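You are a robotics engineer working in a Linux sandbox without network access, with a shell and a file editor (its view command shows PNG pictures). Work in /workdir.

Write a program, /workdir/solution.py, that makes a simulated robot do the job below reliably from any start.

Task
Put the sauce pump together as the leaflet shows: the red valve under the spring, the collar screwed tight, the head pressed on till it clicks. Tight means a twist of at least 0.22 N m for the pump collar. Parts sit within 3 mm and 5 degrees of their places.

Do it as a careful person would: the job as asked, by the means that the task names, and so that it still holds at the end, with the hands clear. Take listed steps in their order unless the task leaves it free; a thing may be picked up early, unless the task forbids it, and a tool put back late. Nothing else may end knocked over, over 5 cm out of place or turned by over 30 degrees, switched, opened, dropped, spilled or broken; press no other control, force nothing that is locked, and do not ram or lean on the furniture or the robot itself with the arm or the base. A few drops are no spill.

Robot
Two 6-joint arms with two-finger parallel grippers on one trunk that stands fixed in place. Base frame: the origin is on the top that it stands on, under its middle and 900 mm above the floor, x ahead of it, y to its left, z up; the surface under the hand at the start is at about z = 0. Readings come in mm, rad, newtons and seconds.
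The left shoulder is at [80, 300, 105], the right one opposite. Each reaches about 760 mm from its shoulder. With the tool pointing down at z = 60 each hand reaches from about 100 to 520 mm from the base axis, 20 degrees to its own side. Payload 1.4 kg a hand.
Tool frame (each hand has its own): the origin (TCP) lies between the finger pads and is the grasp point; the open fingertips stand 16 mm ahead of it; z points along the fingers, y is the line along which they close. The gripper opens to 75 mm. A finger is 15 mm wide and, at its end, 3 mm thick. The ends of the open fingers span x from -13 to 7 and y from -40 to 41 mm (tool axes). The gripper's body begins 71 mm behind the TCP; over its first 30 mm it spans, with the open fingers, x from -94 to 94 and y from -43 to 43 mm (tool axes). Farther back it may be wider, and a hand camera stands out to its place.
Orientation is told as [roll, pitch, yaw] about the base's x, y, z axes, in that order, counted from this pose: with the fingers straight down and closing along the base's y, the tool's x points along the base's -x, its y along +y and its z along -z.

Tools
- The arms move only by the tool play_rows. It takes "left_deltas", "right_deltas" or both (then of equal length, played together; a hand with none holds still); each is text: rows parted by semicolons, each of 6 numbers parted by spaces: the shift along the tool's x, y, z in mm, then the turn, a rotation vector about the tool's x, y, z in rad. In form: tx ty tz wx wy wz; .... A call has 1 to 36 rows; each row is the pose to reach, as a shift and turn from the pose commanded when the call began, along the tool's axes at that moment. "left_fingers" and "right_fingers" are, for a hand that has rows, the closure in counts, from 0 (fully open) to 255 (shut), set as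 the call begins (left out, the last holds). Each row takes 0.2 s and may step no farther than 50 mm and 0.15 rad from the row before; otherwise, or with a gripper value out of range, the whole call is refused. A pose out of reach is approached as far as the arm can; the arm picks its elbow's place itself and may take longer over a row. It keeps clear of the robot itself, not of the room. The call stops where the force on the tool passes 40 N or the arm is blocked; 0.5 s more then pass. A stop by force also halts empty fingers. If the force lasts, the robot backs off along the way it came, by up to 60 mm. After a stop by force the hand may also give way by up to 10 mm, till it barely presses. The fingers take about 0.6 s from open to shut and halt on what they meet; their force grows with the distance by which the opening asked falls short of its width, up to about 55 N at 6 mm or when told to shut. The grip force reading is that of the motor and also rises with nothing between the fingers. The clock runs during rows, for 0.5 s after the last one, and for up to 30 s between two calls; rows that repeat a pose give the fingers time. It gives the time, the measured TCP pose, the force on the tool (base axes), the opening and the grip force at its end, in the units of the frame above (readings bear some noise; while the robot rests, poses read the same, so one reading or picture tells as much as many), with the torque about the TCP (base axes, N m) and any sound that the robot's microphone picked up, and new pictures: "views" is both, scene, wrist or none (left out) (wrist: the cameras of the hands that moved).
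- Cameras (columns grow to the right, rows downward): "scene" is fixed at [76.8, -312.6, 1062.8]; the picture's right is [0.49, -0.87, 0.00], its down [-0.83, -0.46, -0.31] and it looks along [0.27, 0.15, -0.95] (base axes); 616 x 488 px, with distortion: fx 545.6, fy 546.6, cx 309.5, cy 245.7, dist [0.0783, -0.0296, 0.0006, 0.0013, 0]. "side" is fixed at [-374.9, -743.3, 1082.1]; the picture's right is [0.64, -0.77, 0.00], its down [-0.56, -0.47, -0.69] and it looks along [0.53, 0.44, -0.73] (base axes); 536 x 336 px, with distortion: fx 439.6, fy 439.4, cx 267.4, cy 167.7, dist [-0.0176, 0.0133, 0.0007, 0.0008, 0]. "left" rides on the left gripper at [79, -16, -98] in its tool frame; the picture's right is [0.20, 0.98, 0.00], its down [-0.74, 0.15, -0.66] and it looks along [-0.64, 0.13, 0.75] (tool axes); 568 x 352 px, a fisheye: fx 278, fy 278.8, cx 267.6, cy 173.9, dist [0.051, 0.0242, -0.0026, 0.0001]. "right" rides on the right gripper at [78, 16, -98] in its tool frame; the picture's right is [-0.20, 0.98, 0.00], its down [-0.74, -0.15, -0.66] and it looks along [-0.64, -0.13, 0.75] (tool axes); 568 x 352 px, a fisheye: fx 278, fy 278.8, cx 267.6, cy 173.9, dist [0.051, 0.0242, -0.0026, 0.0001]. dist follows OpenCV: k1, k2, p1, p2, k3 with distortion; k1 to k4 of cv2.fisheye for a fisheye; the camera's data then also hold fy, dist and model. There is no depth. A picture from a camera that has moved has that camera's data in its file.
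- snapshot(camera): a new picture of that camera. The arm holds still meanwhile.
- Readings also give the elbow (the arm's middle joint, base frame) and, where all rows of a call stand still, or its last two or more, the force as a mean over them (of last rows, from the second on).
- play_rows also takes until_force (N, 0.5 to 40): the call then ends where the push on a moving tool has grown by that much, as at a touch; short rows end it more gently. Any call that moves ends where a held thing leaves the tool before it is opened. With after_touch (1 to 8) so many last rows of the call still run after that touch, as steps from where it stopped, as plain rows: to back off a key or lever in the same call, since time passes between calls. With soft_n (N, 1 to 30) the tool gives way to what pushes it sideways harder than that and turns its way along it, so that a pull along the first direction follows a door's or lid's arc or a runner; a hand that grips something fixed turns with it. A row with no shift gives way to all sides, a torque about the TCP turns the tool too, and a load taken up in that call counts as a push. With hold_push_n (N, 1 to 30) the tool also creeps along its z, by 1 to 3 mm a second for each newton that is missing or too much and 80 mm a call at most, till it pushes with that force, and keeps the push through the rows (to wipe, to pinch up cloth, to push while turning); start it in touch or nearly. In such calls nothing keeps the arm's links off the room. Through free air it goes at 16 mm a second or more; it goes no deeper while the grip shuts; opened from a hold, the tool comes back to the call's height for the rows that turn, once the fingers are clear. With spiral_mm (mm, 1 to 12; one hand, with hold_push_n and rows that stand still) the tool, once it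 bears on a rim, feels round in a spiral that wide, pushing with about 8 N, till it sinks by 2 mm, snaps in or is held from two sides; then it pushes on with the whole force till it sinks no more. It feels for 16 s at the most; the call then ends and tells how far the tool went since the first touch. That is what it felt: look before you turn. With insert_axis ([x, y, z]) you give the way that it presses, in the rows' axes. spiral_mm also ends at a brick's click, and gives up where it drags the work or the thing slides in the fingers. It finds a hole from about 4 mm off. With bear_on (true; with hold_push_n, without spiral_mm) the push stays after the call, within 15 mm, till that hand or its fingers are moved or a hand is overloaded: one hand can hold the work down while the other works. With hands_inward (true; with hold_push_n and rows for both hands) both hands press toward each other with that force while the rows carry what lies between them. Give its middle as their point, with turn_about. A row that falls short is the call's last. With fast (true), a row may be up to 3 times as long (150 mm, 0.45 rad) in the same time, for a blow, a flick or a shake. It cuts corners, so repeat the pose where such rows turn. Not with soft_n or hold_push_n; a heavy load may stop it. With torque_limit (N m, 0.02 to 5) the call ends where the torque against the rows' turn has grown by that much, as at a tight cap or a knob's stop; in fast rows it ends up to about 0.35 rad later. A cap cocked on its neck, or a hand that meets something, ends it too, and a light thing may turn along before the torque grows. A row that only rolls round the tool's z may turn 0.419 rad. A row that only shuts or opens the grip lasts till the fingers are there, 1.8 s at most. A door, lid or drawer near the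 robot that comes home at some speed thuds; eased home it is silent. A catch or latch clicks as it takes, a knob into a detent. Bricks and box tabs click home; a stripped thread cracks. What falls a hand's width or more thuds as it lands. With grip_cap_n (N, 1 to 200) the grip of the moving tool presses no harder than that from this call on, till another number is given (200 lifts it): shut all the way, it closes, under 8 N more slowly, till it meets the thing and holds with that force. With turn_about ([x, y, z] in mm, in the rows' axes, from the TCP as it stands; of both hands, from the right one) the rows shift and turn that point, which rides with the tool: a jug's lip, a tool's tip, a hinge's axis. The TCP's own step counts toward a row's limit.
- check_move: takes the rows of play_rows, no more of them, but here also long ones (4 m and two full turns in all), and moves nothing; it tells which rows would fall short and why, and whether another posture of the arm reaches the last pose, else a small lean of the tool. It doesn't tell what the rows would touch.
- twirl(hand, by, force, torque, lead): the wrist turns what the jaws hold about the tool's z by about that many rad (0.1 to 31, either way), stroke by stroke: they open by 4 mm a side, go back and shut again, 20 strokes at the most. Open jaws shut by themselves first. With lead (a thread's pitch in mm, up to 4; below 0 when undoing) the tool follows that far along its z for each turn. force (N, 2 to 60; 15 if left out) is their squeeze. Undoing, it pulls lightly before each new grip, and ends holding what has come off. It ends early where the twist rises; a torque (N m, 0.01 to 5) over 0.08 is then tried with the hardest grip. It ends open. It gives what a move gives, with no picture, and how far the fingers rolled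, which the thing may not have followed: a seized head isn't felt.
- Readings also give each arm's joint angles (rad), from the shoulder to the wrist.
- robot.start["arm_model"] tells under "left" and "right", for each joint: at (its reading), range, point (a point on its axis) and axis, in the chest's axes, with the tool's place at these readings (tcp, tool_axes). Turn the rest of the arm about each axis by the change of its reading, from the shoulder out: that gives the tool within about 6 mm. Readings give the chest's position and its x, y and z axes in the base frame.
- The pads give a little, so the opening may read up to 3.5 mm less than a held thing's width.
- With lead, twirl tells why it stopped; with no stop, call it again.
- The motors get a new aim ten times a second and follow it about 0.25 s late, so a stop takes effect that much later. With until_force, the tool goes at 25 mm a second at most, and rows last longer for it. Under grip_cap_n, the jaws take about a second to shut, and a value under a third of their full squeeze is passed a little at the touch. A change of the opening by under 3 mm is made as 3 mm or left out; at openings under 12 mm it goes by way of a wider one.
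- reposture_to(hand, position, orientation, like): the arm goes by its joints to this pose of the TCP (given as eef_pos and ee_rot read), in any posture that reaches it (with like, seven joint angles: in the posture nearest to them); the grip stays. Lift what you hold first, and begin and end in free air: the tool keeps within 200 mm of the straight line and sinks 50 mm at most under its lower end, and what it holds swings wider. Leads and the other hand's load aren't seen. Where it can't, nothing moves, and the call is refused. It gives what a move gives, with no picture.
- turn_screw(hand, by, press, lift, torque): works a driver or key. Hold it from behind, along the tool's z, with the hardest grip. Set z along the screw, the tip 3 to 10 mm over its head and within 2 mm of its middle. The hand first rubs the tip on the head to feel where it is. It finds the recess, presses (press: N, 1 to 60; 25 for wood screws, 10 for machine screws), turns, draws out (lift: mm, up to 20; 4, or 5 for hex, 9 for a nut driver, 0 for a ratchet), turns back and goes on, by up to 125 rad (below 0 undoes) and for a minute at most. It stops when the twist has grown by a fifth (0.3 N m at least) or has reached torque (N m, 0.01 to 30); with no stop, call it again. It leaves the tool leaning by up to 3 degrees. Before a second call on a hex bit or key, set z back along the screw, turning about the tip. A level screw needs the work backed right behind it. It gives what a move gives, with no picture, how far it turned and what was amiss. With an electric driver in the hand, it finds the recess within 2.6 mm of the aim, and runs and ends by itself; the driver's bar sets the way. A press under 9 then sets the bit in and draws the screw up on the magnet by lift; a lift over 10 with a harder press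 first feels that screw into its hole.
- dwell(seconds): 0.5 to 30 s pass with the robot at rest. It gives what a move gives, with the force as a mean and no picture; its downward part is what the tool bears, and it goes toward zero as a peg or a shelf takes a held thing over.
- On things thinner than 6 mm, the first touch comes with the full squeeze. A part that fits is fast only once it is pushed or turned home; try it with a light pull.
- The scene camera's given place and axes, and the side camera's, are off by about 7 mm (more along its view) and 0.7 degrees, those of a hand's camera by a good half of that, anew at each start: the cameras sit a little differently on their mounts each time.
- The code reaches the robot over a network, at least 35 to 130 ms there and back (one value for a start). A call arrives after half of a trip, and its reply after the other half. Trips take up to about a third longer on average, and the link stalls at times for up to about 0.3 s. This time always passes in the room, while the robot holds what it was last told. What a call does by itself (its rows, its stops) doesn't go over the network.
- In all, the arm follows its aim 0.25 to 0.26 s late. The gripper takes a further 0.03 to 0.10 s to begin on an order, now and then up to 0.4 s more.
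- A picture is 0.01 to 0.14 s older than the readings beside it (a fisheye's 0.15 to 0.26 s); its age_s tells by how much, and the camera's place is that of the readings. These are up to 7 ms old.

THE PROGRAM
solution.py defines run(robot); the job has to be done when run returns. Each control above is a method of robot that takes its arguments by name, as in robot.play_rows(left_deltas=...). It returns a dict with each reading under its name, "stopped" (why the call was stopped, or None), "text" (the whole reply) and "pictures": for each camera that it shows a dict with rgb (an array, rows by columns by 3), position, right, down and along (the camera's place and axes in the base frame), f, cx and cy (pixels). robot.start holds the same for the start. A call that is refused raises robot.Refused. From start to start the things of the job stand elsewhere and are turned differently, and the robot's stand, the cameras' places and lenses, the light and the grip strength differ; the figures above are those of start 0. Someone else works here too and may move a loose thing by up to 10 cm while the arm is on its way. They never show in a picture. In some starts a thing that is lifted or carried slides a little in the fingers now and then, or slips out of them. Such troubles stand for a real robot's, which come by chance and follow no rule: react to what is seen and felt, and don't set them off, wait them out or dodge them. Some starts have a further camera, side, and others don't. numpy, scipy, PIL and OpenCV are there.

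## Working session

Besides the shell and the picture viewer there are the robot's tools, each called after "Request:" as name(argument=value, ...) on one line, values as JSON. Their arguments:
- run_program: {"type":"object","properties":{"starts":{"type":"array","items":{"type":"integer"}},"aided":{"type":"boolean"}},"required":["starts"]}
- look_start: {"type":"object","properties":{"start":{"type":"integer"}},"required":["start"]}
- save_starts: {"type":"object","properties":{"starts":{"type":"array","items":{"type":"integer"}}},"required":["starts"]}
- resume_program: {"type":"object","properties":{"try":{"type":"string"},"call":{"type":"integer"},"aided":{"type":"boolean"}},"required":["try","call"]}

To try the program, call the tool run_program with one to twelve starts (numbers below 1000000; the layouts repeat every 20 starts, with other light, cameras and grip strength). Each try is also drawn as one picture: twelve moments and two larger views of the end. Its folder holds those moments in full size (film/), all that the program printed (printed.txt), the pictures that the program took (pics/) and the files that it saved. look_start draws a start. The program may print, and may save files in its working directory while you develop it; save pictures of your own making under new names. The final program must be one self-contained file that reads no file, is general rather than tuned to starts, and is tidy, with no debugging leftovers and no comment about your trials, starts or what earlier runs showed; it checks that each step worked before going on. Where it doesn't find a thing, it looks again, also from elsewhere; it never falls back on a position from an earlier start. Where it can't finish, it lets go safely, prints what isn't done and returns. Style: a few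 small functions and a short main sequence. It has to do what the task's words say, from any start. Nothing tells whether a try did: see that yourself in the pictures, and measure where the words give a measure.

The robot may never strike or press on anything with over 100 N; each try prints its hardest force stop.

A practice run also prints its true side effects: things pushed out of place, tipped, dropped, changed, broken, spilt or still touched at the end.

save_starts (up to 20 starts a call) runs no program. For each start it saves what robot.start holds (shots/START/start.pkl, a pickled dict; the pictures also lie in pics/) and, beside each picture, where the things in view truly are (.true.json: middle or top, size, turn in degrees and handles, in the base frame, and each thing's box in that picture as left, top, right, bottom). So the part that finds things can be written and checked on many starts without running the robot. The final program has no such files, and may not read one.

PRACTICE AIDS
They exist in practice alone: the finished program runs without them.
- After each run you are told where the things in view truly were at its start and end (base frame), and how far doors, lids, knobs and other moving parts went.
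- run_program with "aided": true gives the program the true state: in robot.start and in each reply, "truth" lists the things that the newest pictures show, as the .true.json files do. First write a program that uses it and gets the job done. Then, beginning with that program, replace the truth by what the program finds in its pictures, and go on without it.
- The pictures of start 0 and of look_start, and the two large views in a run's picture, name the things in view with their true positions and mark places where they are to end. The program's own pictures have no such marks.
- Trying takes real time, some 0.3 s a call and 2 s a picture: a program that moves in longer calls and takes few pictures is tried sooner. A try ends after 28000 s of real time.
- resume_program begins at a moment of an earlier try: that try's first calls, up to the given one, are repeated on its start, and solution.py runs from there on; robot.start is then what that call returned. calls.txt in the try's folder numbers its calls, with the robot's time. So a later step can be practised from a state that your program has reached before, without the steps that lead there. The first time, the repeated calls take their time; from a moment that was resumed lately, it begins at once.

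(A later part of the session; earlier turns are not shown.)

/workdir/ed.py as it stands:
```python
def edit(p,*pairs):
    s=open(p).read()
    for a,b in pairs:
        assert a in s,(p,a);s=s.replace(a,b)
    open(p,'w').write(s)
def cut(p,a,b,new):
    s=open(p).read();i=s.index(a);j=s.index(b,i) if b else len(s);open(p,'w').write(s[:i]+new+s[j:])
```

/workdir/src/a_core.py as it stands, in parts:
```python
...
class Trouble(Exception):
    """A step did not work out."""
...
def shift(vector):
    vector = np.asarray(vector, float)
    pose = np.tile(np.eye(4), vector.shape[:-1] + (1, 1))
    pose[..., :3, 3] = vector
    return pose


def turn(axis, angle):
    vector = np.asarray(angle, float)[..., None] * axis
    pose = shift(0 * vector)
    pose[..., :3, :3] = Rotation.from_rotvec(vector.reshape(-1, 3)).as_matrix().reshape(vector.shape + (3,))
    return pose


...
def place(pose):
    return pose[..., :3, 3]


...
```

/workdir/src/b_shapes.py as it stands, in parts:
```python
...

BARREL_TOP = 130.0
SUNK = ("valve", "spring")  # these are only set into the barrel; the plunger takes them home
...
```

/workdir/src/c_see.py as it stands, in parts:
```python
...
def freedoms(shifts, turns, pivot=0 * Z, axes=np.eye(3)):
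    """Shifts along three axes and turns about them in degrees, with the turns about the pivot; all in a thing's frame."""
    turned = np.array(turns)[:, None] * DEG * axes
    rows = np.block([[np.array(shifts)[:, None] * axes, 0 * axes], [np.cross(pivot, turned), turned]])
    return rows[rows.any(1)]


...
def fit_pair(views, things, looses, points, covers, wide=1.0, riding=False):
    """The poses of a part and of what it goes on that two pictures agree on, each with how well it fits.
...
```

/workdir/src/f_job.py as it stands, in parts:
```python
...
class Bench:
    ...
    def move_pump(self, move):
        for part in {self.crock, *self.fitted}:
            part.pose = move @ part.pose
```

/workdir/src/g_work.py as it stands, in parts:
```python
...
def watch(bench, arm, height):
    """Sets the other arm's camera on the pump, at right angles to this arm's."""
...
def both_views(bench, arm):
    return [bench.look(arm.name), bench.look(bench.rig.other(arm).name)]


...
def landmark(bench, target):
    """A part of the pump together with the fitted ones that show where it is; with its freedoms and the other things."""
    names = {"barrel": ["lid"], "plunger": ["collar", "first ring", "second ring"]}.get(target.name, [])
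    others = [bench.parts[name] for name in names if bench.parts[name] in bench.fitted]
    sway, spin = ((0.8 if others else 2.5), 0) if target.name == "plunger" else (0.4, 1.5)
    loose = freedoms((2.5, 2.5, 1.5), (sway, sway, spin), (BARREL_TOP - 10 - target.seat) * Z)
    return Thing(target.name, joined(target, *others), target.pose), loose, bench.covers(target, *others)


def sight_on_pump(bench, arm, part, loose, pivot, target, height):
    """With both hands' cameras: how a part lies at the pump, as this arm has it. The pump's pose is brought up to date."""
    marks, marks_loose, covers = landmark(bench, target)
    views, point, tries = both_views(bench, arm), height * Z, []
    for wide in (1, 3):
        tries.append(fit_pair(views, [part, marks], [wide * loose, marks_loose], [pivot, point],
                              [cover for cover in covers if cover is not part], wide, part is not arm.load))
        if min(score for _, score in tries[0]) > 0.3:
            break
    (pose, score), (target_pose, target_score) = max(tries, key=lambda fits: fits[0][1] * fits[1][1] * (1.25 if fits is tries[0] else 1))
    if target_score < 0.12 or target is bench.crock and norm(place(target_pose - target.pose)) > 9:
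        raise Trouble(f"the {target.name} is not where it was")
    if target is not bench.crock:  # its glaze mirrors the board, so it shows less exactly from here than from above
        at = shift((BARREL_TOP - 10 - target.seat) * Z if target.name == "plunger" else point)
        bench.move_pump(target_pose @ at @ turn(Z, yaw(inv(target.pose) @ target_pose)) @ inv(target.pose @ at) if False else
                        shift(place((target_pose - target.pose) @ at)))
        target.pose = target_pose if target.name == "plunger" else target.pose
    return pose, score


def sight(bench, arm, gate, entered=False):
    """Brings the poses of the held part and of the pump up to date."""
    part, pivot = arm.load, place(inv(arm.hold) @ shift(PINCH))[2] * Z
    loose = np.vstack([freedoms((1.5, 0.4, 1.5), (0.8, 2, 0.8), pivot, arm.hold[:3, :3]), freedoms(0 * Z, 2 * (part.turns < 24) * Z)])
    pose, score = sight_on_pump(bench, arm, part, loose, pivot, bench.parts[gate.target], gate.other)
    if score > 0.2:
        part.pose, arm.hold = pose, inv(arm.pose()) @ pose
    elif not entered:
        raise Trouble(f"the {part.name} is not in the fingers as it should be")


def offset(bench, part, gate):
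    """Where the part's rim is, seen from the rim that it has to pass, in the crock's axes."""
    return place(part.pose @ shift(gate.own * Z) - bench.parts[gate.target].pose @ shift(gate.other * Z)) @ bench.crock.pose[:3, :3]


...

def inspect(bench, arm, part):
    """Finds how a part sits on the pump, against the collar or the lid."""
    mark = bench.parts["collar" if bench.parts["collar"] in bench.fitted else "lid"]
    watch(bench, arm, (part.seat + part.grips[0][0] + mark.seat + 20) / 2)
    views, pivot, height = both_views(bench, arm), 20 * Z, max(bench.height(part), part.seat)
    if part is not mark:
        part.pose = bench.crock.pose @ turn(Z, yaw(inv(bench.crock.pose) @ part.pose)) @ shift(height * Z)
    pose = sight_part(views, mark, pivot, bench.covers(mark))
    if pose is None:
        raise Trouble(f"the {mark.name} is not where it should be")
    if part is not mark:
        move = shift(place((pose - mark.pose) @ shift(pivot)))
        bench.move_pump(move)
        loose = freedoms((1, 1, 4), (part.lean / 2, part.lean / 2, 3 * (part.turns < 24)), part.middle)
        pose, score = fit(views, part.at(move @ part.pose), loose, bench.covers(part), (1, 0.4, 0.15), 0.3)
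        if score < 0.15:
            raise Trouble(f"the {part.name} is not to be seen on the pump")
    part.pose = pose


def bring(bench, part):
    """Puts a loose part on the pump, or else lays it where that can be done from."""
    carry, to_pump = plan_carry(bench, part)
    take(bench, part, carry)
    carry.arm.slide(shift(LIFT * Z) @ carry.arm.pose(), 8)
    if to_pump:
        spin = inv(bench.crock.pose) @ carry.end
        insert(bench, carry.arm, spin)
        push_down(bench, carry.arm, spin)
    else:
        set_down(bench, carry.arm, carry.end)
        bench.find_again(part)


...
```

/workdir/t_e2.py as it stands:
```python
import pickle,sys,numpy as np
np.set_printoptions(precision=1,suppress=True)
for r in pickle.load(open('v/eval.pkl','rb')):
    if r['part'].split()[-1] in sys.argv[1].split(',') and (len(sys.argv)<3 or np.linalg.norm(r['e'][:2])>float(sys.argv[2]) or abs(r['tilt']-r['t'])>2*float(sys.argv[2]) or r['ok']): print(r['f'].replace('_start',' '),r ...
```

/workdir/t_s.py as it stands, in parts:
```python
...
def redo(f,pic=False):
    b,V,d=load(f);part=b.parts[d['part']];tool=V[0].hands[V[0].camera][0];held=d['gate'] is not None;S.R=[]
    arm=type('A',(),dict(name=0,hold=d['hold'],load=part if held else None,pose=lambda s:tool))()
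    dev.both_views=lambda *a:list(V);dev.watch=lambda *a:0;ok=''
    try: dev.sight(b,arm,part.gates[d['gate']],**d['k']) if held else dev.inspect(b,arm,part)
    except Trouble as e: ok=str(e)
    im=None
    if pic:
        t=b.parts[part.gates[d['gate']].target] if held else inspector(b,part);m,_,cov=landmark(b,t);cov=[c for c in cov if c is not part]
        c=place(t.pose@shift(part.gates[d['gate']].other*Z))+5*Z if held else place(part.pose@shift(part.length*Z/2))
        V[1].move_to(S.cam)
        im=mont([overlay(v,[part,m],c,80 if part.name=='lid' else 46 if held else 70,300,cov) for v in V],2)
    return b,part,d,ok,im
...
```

View /workdir/v/a.jpg

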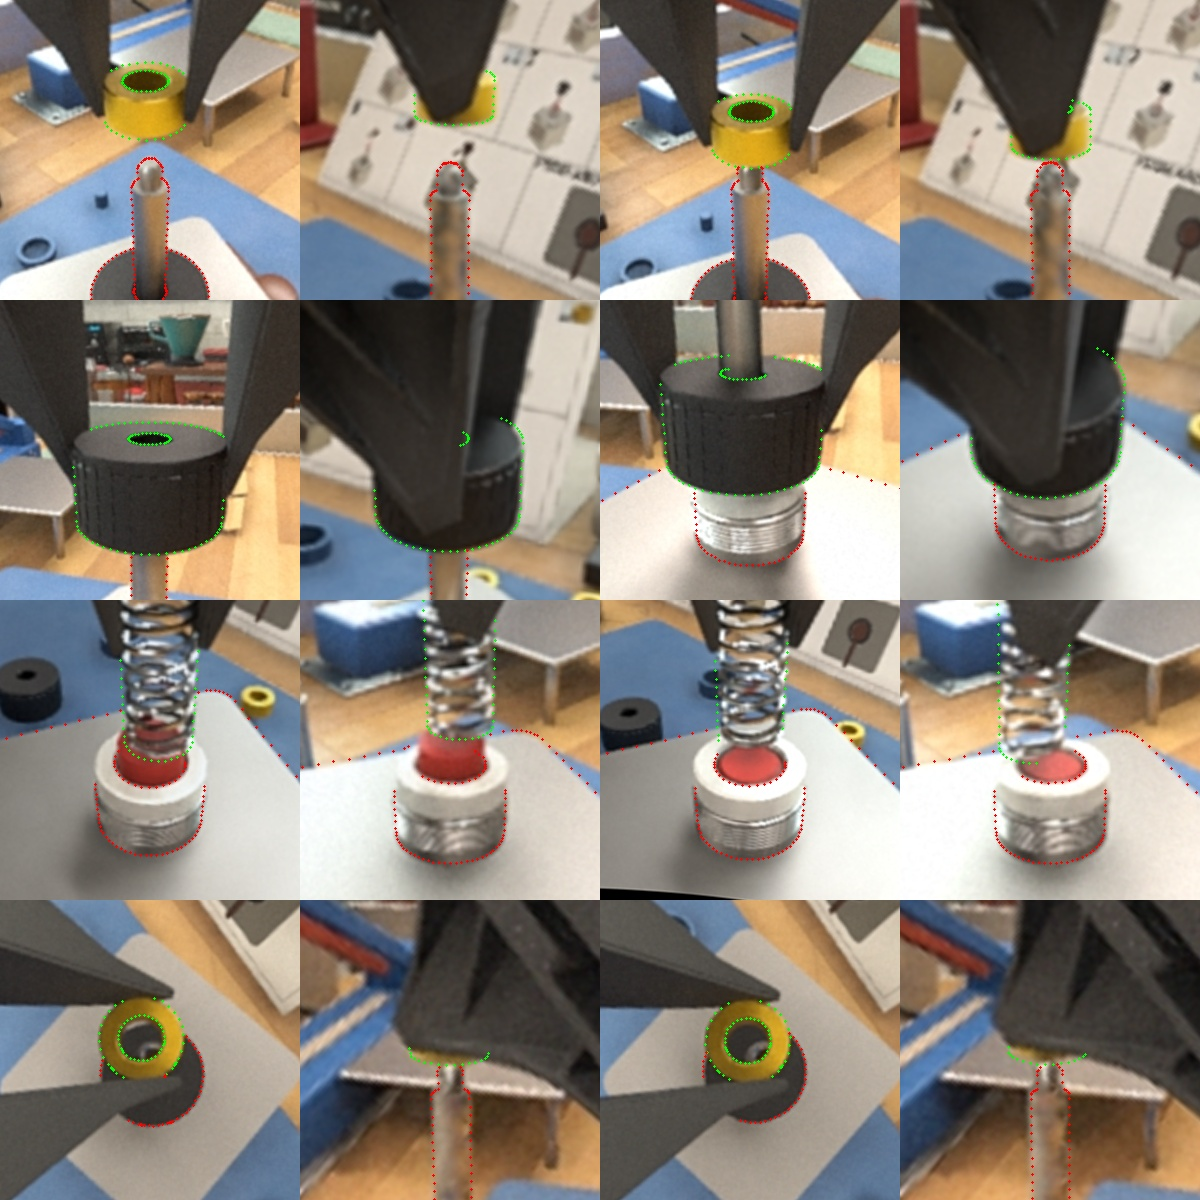

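```bash
cd /workdir && cat > p1.py <<'E'
from ed import *
cut('src/g_work.py','def sight_on_pump(','def offset(','''def sight_on_pump(bench, arm, part, loose, pivot, target, height):
    """With both hands' cameras: how a part lies at the pump and how well that fits. The pump's pose is brought up to
    date by the target, as this arm has it."""
    marks, marks_loose, covers = landmark(bench, target)
    views, held, tries = both_views(bench, arm), part is arm.load, []
    for wide in (1, 3):
        tries.append(fit_pair(views, [part, marks], [wide * loose, marks_loose], [pivot, height * Z],
                              [cover for cover in covers if cover is not part], wide, riding=not held))
        if min(score for _, score in tries[0]) > 0.3:
            break
    (pose, score), (seen, sure) = max(tries, key=lambda fits: fits[0][1] * fits[1][1] * (1.25 if fits is tries[0] else 1))
    if sure < 0.08 or target is bench.crock and norm(place(seen - target.pose)) > 9:
        raise Trouble(f"the {target.name} is not where it was")
    if target is not bench.crock:  # its glaze mirrors the board, so it shows less exactly from here than from above
        neck, spin = shift((NECK_TOP - target.seat) * Z), turn(Z, yaw(inv(target.pose) @ seen))
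        bench.move_pump(shift(place((seen - target.pose) @ neck)) @ target.pose @ spin @ inv(target.pose))
        target.pose = seen if target.name == "plunger" else target.pose
    return pose if held else target.pose @ inv(seen) @ pose, score


def sight(bench, arm, gate, entered=False):
    """Brings the poses of the held part and of the pump up to date."""
    part, pivot = arm.load, place(inv(arm.hold) @ shift(PINCH))[2] * Z
    loose = np.vstack([freedoms((1.5, 0.4, 1.5), (0.8, 2, 0.8), pivot, arm.hold[:3, :3]), freedoms(0 * Z, 2 * (part.turns < 24) * Z)])
    pose, score = sight_on_pump(bench, arm, part, loose, pivot, bench.parts[gate.target], gate.other)
    if score > 0.2:
        part.pose, arm.hold = pose, inv(arm.pose()) @ pose
    elif not entered:
        raise Trouble(f"the {part.name} is not in the fingers as it should be")


''')
cut('src/g_work.py','def inspect(','def bring(','''def inspect(bench, arm, part):
    """Finds how a part sits on the pump."""
    target = bench.parts[part.gates[-1].target]
    watch(bench, arm, (part.seat + part.grips[0][0] + min(part.mouth, BARREL_TOP)) / 2)
    height = max(bench.height(part), part.seat)
    part.pose = bench.crock.pose @ turn(Z, yaw(inv(bench.crock.pose) @ part.pose)) @ shift(height * Z)
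    pivot = np.clip(part.mouth - height, 0, part.length) * Z
    loose = freedoms((0.7, 0.7, 4), (part.lean / 2, part.lean / 2, 3 * (part.turns < 24)), pivot)
    part.pose, score = sight_on_pump(bench, arm, part, loose, pivot, target, part.gates[-1].other)
    if score < 0.15:
        raise Trouble(f"the {part.name} is not to be seen on the pump")


''')
edit('src/g_work.py',('(BARREL_TOP - 10 - target.seat)','(NECK_TOP - target.seat)'),('else (0.4, 1.5)','else (0.4, 1.5)'))
edit('src/b_shapes.py',('BARREL_TOP = 130.0','NECK_TOP, BARREL_TOP = 120.0, 130.0'))
edit('t_s.py',('else inspector(b,part)','else b.parts[part.gates[-1].target]'))
E
PYTHONPATH=. python p1.py; INSP=1 python t_s.py eval '^04[2]|^03[89]';  python t_e2.py lid,barrel,plunger,collar,ring,head | cut -c1-150
```

```text
('barrel', None, False) 17 xy med 1.0 p90 1.9 max 2.2 | z mean 0.2 sd 0.3 | tilt med 0.8 max 1.7 | trouble 0 wide 0 cpu 0.5
('collar', None, False) 6 xy med 0.2 p90 0.9 max 1.5 | z mean 0.2 sd 0.3 | tilt med 0.4 max 0.5 | trouble 0 wide 0 cpu 0.6
('first ring', None, False) 1 xy med 1.2 p90 1.2 max 1.2 | z mean 0.1 sd 0.0 | tilt med 0.8 max 0.8 | trouble 0 wide 0 cpu 0.6
('head', None, False) 2 xy med 7.6 p90 8.4 max 8.7 | z mean -9.5 sd 0.3 | tilt med 4.0 max 5.2 | trouble 0 wide 0 cpu 0.7
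('lid', None, False) 19 xy med 0.5 p90 1.3 max 2.8 | z mean -2.9 sd 1.7 | tilt med 0.5 max 0.8 | trouble 0 wide 2 cpu 0.5
('plunger', None, False) 7 xy med 1.0 p90 3.6 max 7.1 | z mean -0.3 sd 1.7 | tilt med 0.5 max 1.8 | trouble 0 wide 7 cpu 1.0
('second ring', None, False) 1 xy med 12.0 p90 12.0 max 12.0 | z mean -9.5 sd 0.0 | tilt med 6.7 max 6.7 | trouble 0 wide 1 cpu 1.2
038 66/s0106 None  [ 0.4  0.3 -3.3] T [ 0.  0. 94.] tilt 0.2/0 old None [[0.44, 0.34]] 
038 66/s0162 None  [-0.1 -0.   0.2] T [ 0.  0. 37.] tilt 0.3/0 old None [[0.36, 0.49]] 
038 66/s0190 None  [-1.1  0.3  0.3] T [ 1.  0. 34.] tilt 0.8/0 old None [[0.33, 0.51]] 
038 78/s0113 None  [ 0.  -0.5 -3.3] T [ 0.  0. 94.] tilt 0.8/0 old None [[0.55, 0.39]] 
038 78/s0191 None  [-1.  -0.8  0.5] T [ 1.  1. 38.] tilt 0.9/0 old None [[0.47, 0.53]] 
038 78/s0217 None  [-1.1  0.   0.3] T [ 1.  0. 34.] tilt 0.8/0 old None [[0.46, 0.57]] 
038 79/s0089 None  [ 0.2  0.  -4.9] T [ 0.  0. 94.] tilt 0.7/0 old None [[0.58, 0.35]] 
038 79/s0145 None  [-0.1 -0.1  0. ] T [ 0.  0. 37.] tilt 0.3/1 old None [[0.44, 0.62]] 
038 79/s0170 None  [-0.3  0.2  0.2] T [ 0.  0. 34.] tilt 1.0/0 old None [[0.36, 0.5]] 
038 79/s0403 None  [-1.  -0.3  0.7] T [  1.   0. 102.] tilt 0.5/1 old None [[0.24, 0.56], [0.24, 0.56]] 
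038 86/s0103 None  [ 0.3  0.3 -5.1] T [ 0.  0. 94.] tilt 0.1/0 old None [[0.45, 0.34]] 
038 86/s0167 None  [ 0.2  0.  -0. ] T [ 0.  0. 35.] tilt 0.6/2 old None [[0.36, 0.54]] 
038 86/s0516 None  [-0.8 -0.8  0.6] T [  1.   1. 102.] tilt 0.7/1 old None [[0.23, 0.36], [0.23, 0.36]] 
038 99/s0095 None  [ 0.2  0.5 -2.9] T [ 0. -1. 94.] tilt 0.6/0 old None [[0.52, 0.4]] 
038 99/s0151 None  [-0.1  0.  -0.1] T [ 0.  0. 39.] tilt 0.4/2 old None [[0.47, 0.6]] 
038 99/s0180 None  [-0.3  2.2  0.4] T [ 0. -2. 34.] tilt 1.0/0 old None [[0.41, 0.51]] 
038 99/s0442 None  [-7.  -1.  -4.4] T [  6.   1. 106.] tilt 2.4/3 old None [[0.24, 0.43], [0.23, 0.43]] 
039 101/s0123 None  [-0.1  0.3 -0.9] T [ 0.  0. 94.] tilt 0.5/0 old None [[0.48, 0.32]] 
039 101/s0297 None  [-0.  -1.  -0.1] T [ 0.  1. 34.] tilt 0.8/0 old None [[0.37, 0.56]] 
039 101/s0620 None  [-0.4 -0.5  0.2] T [  1.   1. 102.] tilt 1.8/0 old None [[0.19, 0.61], [0.2, 0.61]] 
039 101/s0675 None  [0.2 0.3 0.2] T [  0.   0. 116.] tilt 0.5/0 old None [[0.48, 0.54]] 
039 102/s0279 None  [ 0.9 -0.4 -0. ] T [-1.  0. 94.] tilt 0.6/0 old None [[0.57, 0.45]] 
039 103/s0089 None  [ 0.2  0.  -5.4] T [ 0.  0. 94.] tilt 0.3/0 old None [[0.48, 0.31]] 
039 105/s0105 None  [ 1.3  0.3 -4. ] T [-1.  0. 94.] tilt 0.8/0 old None [[0.58, 0.45]] 
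039 105/s0161 None  [ 0.2 -1.  -0.6] T [ 0.  1. 37.] tilt 0.3/2 old None [[0.41, 0.54]] 
039 105/s0187 None  [-1.1 -0.8  0.1] T [ 1.  1. 34.] tilt 0.8/0 old None [[0.4, 0.55]] 
039 105/s0495 None  [-0.8  0.5  0.2] T [  1.  -1. 102.] tilt 1.5/1 old None [[0.22, 0.56], [0.2, 0.56]] 
039 105/s0738 None  [0.  0.  0.1] T [  0.   0. 116.] tilt 0.1/0 old None [[0.48, 0.51]] 
039 106/s0092 None  [ 0.5  0.4 -3.1] T [ 0.  0. 94.] tilt 0.4/0 old None [[0.48, 0.43]] 
039 107/s0114 None  [-0.8 -1.2 -3. ] T [ 0.  0. 94.] tilt 0.6/0 old None [[0.59, 0.21], [0.59, 0.46]] 
039 107/s0246 None  [ 0.6 -0.   0.3] T [-1.  0. 34.] tilt 0.4/0 old None [[0.34, 0.52]] 
039 113/s0096 None  [-0.2 -0.8 -4.4] T [ 0.  1. 94.] tilt 0.4/0 old None [[0.57, 0.43]] 
039 118/s0100 None  [-0.4 -2.8  0.2] T [ 0.  0. 94.] tilt 0.8/0 old None [[0.57, 0.2], [0.56, 0.51]] 
042 123/s0103 None  [ 0.2 -0.2 -0.2] T [ 0.  0. 94.] tilt 0.5/0 old None [[0.5, 0.45]] 
042 124/s0112 None  [-0.7  0.3 -3.8] T [ 1.  0. 94.] tilt 0.3/0 old None [[0.55, 0.5]] 
042 126/s0086 None  [ 0.5  0.1 -3.4] T [ 0.  0. 94.] tilt 0.2/0 old None [[0.51, 0.47]] 
042 126/s0350 None  [-2.1  0.6  0.5] T [ 2.  0. 39.] tilt 1.4/3 old None [[0.39, 0.5]] 
042 126/s0376 None  [-1.2  1.3 -0. ] T [ 1. -1. 34.] tilt 0.8/0 old None [[0.39, 0.48]] 
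042 126/s0584 None  [-0.8  1.  -0.4] T [  1.  -1. 102.] tilt 0.4/0 old None [[0.21, 0.52], [0.2, 0.52]] 
042 126/s0641 None  [ 0.  -0.1 -0.3] T [  0.   0. 116.] tilt 0.4/0 old None [[0.49, 0.53]] 
042 126/s0734 None  [ 1.1 -1.1 -0.1] T [ -1.   1. 108.] tilt 0.4/0 old None [[0.49, 0.49]] 
042 128/s0097 None  [ 0.1 -0.7 -4.1] T [ 0.  1. 94.] tilt 0.4/0 old None [[0.56, 0.47]] 
042 133/s0102 None  [-0.2  0.2 -0.6] T [ 0.  0. 94.] tilt 0.5/0 old None [[0.56, 0.5]] 
042 139/s0093 None  [ 0.  -0.4 -2.7] T [ 0.  0. 94.] tilt 0.6/0 old None [[0.52, 0.38]] 
042 139/s0161 None  [ 0.1 -0.7  0.8] T [ 0.  1. 39.] tilt 0.8/1 old None [[0.44, 0.52]] 
042 139/s0180 None  [-0.6 -0.   0.3] T [ 0.  0. 34.] tilt 0.8/0 old None [[0.35, 0.51]] 
042 139/s0439 None  [-0.3 -0.9  0.8] T [  0.   1. 102.] tilt 0.8/1 old None [[0.24, 0.54], [0.23, 0.54]] 
042 139/s0527 None  [ 0.1 -0.   0.7] T [  0.   0. 116.] tilt 0.5/0 old None [[0.43, 0.51]] 
042 139/s0610 None  [ 0.2 -0.1  0.3] T [  0.   0. 108.] tilt 0.3/0 old None [[0.43, 0.66]] 
042 139/s0664 None  [-0.  -1.2  0.1] T [  0.   1. 134.] tilt 0.8/0 old None [[0.5, 0.34]] 
042 139/s0739 None  [ -3.5 -11.4  -9.5] T [ -1.   5. 151.] tilt 10.7/4 old None [[0.07, 0.32], [0.25, 0.34]] 
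042 139/s0797 None  [-0.9 -6.4 -9.2] T [  1.   5. 198.] tilt 2.8/8 old None [[0.33, 0.3]] 
042 139/s0820 None  [-0.5 -8.7 -9.8] T [  0.   5. 198.] tilt 5.2/8 old None [[0.44, 0.33]] 
```

```bash
cd /workdir && cat > p1.py <<'E'
from ed import *
edit('src/g_work.py',('''    if target is not bench.crock:  # its glaze mirrors the board, so it shows less exactly from here than from above
        neck, spin = shift((NECK_TOP - target.seat) * Z), turn(Z, yaw(inv(target.pose) @ seen))
        bench.move_pump(shift(place((seen - target.pose) @ neck)) @ target.pose @ spin @ inv(target.pose))
        target.pose = seen if target.name == "plunger" else target.pose
    return''','''    if target is bench.crock:  # its glaze mirrors the board, so it shows less exactly from here than from above
        return pose, score
    neck, spin = shift((NECK_TOP - target.seat) * Z), turn(Z, yaw(inv(target.pose) @ seen))
    bench.move_pump(shift(place((seen - target.pose) @ neck)) @ target.pose @ spin @ inv(target.pose))
    target.pose = seen if target.name == "plunger" else target.pose
    return'''))
E
PYTHONPATH=. python p1.py; python t_s.py eval '^03[89]';  python t_e2.py lid,barrel,valve,spring,plunger 2 | cut -c1-150
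```

```text
('barrel', 0, False) 31 xy med 1.1 p90 1.7 max 1.9 | z mean 0.9 sd 1.0 | tilt med 0.3 max 1.1 | trouble 0 wide 0 cpu 0.5
('barrel', 0, True) 10 xy med 1.1 p90 1.8 max 1.9 | z mean -0.1 sd 1.3 | tilt med 0.8 max 1.2 | trouble 0 wide 0 cpu 0.5
('collar', 0, False) 22 xy med 3.1 p90 6.5 max 9.8 | z mean -0.6 sd 1.7 | tilt med 1.0 max 2.8 | trouble 0 wide 22 cpu 0.8
('collar', 0, True) 9 xy med 2.1 p90 4.5 max 9.1 | z mean -0.8 sd 1.9 | tilt med 0.9 max 2.7 | trouble 0 wide 9 cpu 0.8
('collar', 1, False) 8 xy med 1.3 p90 3.9 max 8.9 | z mean -0.1 sd 1.6 | tilt med 0.5 max 1.3 | trouble 0 wide 1 cpu 0.6
('collar', 1, True) 5 xy med 0.7 p90 6.6 max 9.9 | z mean -0.3 sd 1.7 | tilt med 0.8 max 1.7 | trouble 0 wide 0 cpu 0.6
('lid', 0, False) 28 xy med 1.5 p90 2.4 max 3.5 | z mean 0.6 sd 0.5 | tilt med 0.5 max 1.1 | trouble 0 wide 7 cpu 0.6
('lid', 0, True) 13 xy med 1.4 p90 2.3 max 2.9 | z mean 0.2 sd 0.5 | tilt med 0.6 max 1.4 | trouble 0 wide 3 cpu 0.5
('plunger', 0, False) 18 xy med 0.7 p90 3.3 max 6.7 | z mean 0.7 sd 1.8 | tilt med 0.5 max 1.2 | trouble 0 wide 3 cpu 0.7
('plunger', 0, True) 6 xy med 1.1 p90 4.1 max 7.0 | z mean 0.8 sd 2.1 | tilt med 0.7 max 1.8 | trouble 0 wide 5 cpu 1.0
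('spring', 0, False) 45 xy med 1.2 p90 5.9 max 10.4 | z mean 0.0 sd 2.7 | tilt med 0.9 max 4.2 | trouble 0 wide 9 cpu 0.6
('spring', 0, True) 11 xy med 1.0 p90 1.7 max 8.7 | z mean 0.2 sd 2.1 | tilt med 1.1 max 1.9 | trouble 0 wide 5 cpu 0.7
('valve', 0, False) 22 xy med 0.7 p90 1.4 max 1.6 | z mean 0.4 sd 0.3 | tilt med 0.7 max 2.4 | trouble 0 wide 0 cpu 0.5
('valve', 0, True) 8 xy med 1.3 p90 1.9 max 2.1 | z mean -0.3 sd 0.4 | tilt med 1.2 max 3.5 | trouble 0 wide 8 cpu 0.8
038 78/s0084 0  [ 0.7 -3.4  1. ] T [  2.   6. 115.] tilt 1.9/2 old 1.9 [[0.38, 0.47]] 
038 78/s0091 0  [ 2.4 -2.4  0.3] T [ -3.   2. 105.] tilt 0.4/1 old 0.2 [[0.41, 0.53]] 
038 78/s0094 0  [ 2.  -1.8 -0.1] T [ -2.   2. 105.] tilt 0.5/1 old 0.3 [[0.41, 0.52]] 
038 78/s0103 0 E [ 1.8 -2.3 -0.3] T [ 0.  0. 96.] tilt 0.6/2 old 0.3 [[0.4, 0.51]] 
038 78/s0253 0 E [ 1.8 -1.1 -0.2] T [  1.   0. 125.] tilt 0.3/2 old 0.3 [[0.07, 0.45], [0.06, 0.45]] 
038 86/s0369 0  [-7.2  5.7 -5.1] T [  1.   1. 147.] tilt 0.5/1 old 0.6 [[0.28, 0.2], [0.36, 0.26]] 
038 86/s0374 0  [-7.8  6.9 -5.6] T [  9.  -6. 140.] tilt 0.8/1 old 2.2 [[0.38, 0.32]] 
038 86/s0379 0  [-6.5  4.6 -7.5] T [  7.  -6. 143.] tilt 0.7/2 old 0.9 [[0.5, 0.21], [0.48, 0.25]] 
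038 86/s0385 0  [-6.8  5.6 -6.3] T [  8.  -4. 140.] tilt 0.9/3 old 2.3 [[0.39, 0.24], [0.4, 0.33]] 
038 86/s0392 0  [-7.3  5.7 -6.5] T [  8.  -5. 142.] tilt 0.1/4 old 3.2 [[0.47, 0.3], [0.48, 0.31]] 
038 86/s0405 0 E [-6.2  6.2 -5.7] T [  6.  -6. 126.] tilt 0.4/1 old 0.8 [[0.35, 0.2], [0.35, 0.35]] 
038 99/s0084 0 E [ 1.9 -0.6  0. ] T [-1.  0. 95.] tilt 0.3/1 old 0.3 [[0.44, 0.44]] 
038 99/s0404 0  [-5.6 -1.6 -4.1] T [ -2.   0. 144.] tilt 0.9/1 old 0.9 [[0.27, 0.25], [0.32, 0.52]] 
038 99/s0411 0  [-6.4 -1.8 -4.5] T [  6.   1. 140.] tilt 0.2/1 old 0.8 [[0.31, 0.52]] 
038 99/s0420 0 E [-6.6 -2.2 -3.7] T [  6.   2. 130.] tilt 0.2/2 old 0.2 [[0.29, 0.5], [0.3, 0.5]] 
039 102/s0262 0  [2.2 0.2 0.9] T [ -3.   0. 104.] tilt 0.3/1 old 0.3 [[0.45, 0.52]] 
039 102/s0270 0 E [ 2.2  0.3 -0.2] T [-1.  0. 94.] tilt 0.8/0 old 1.0 [[0.43, 0.49]] 
039 103/s0063 0  [0.8 1.9 0.7] T [ -3.  -3. 115.] tilt 0.6/0 old 0.6 [[0.37, 0.52]] 
039 103/s0076 0 E [ 0.1  2.4 -0.4] T [ 0. -1. 95.] tilt 0.7/1 old 0.7 [[0.44, 0.48]] 
039 107/s0321 0  [ 2.4  1.4 -1.6] T [ -7.   2. 148.] tilt 0.4/3 old 0.7 [[0.29, 0.58], [0.3, 0.59]] 
039 107/s0325 0  [ 1.6  2.3 -0.8] T [ -5.  -1. 146.] tilt 1.7/3 old 2.8 [[0.29, 0.6], [0.31, 0.6]] 
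039 107/s0335 0  [1.8 0.8 0.4] T [ -1.  -5. 144.] tilt 0.8/5 old 1.8 [[0.31, 0.6]] 
039 107/s0496 0  [1.3 1.7 1.8] T [ -1.  -1. 146.] tilt 1.1/1 old 0.5 [[0.34, 0.54]] 
```

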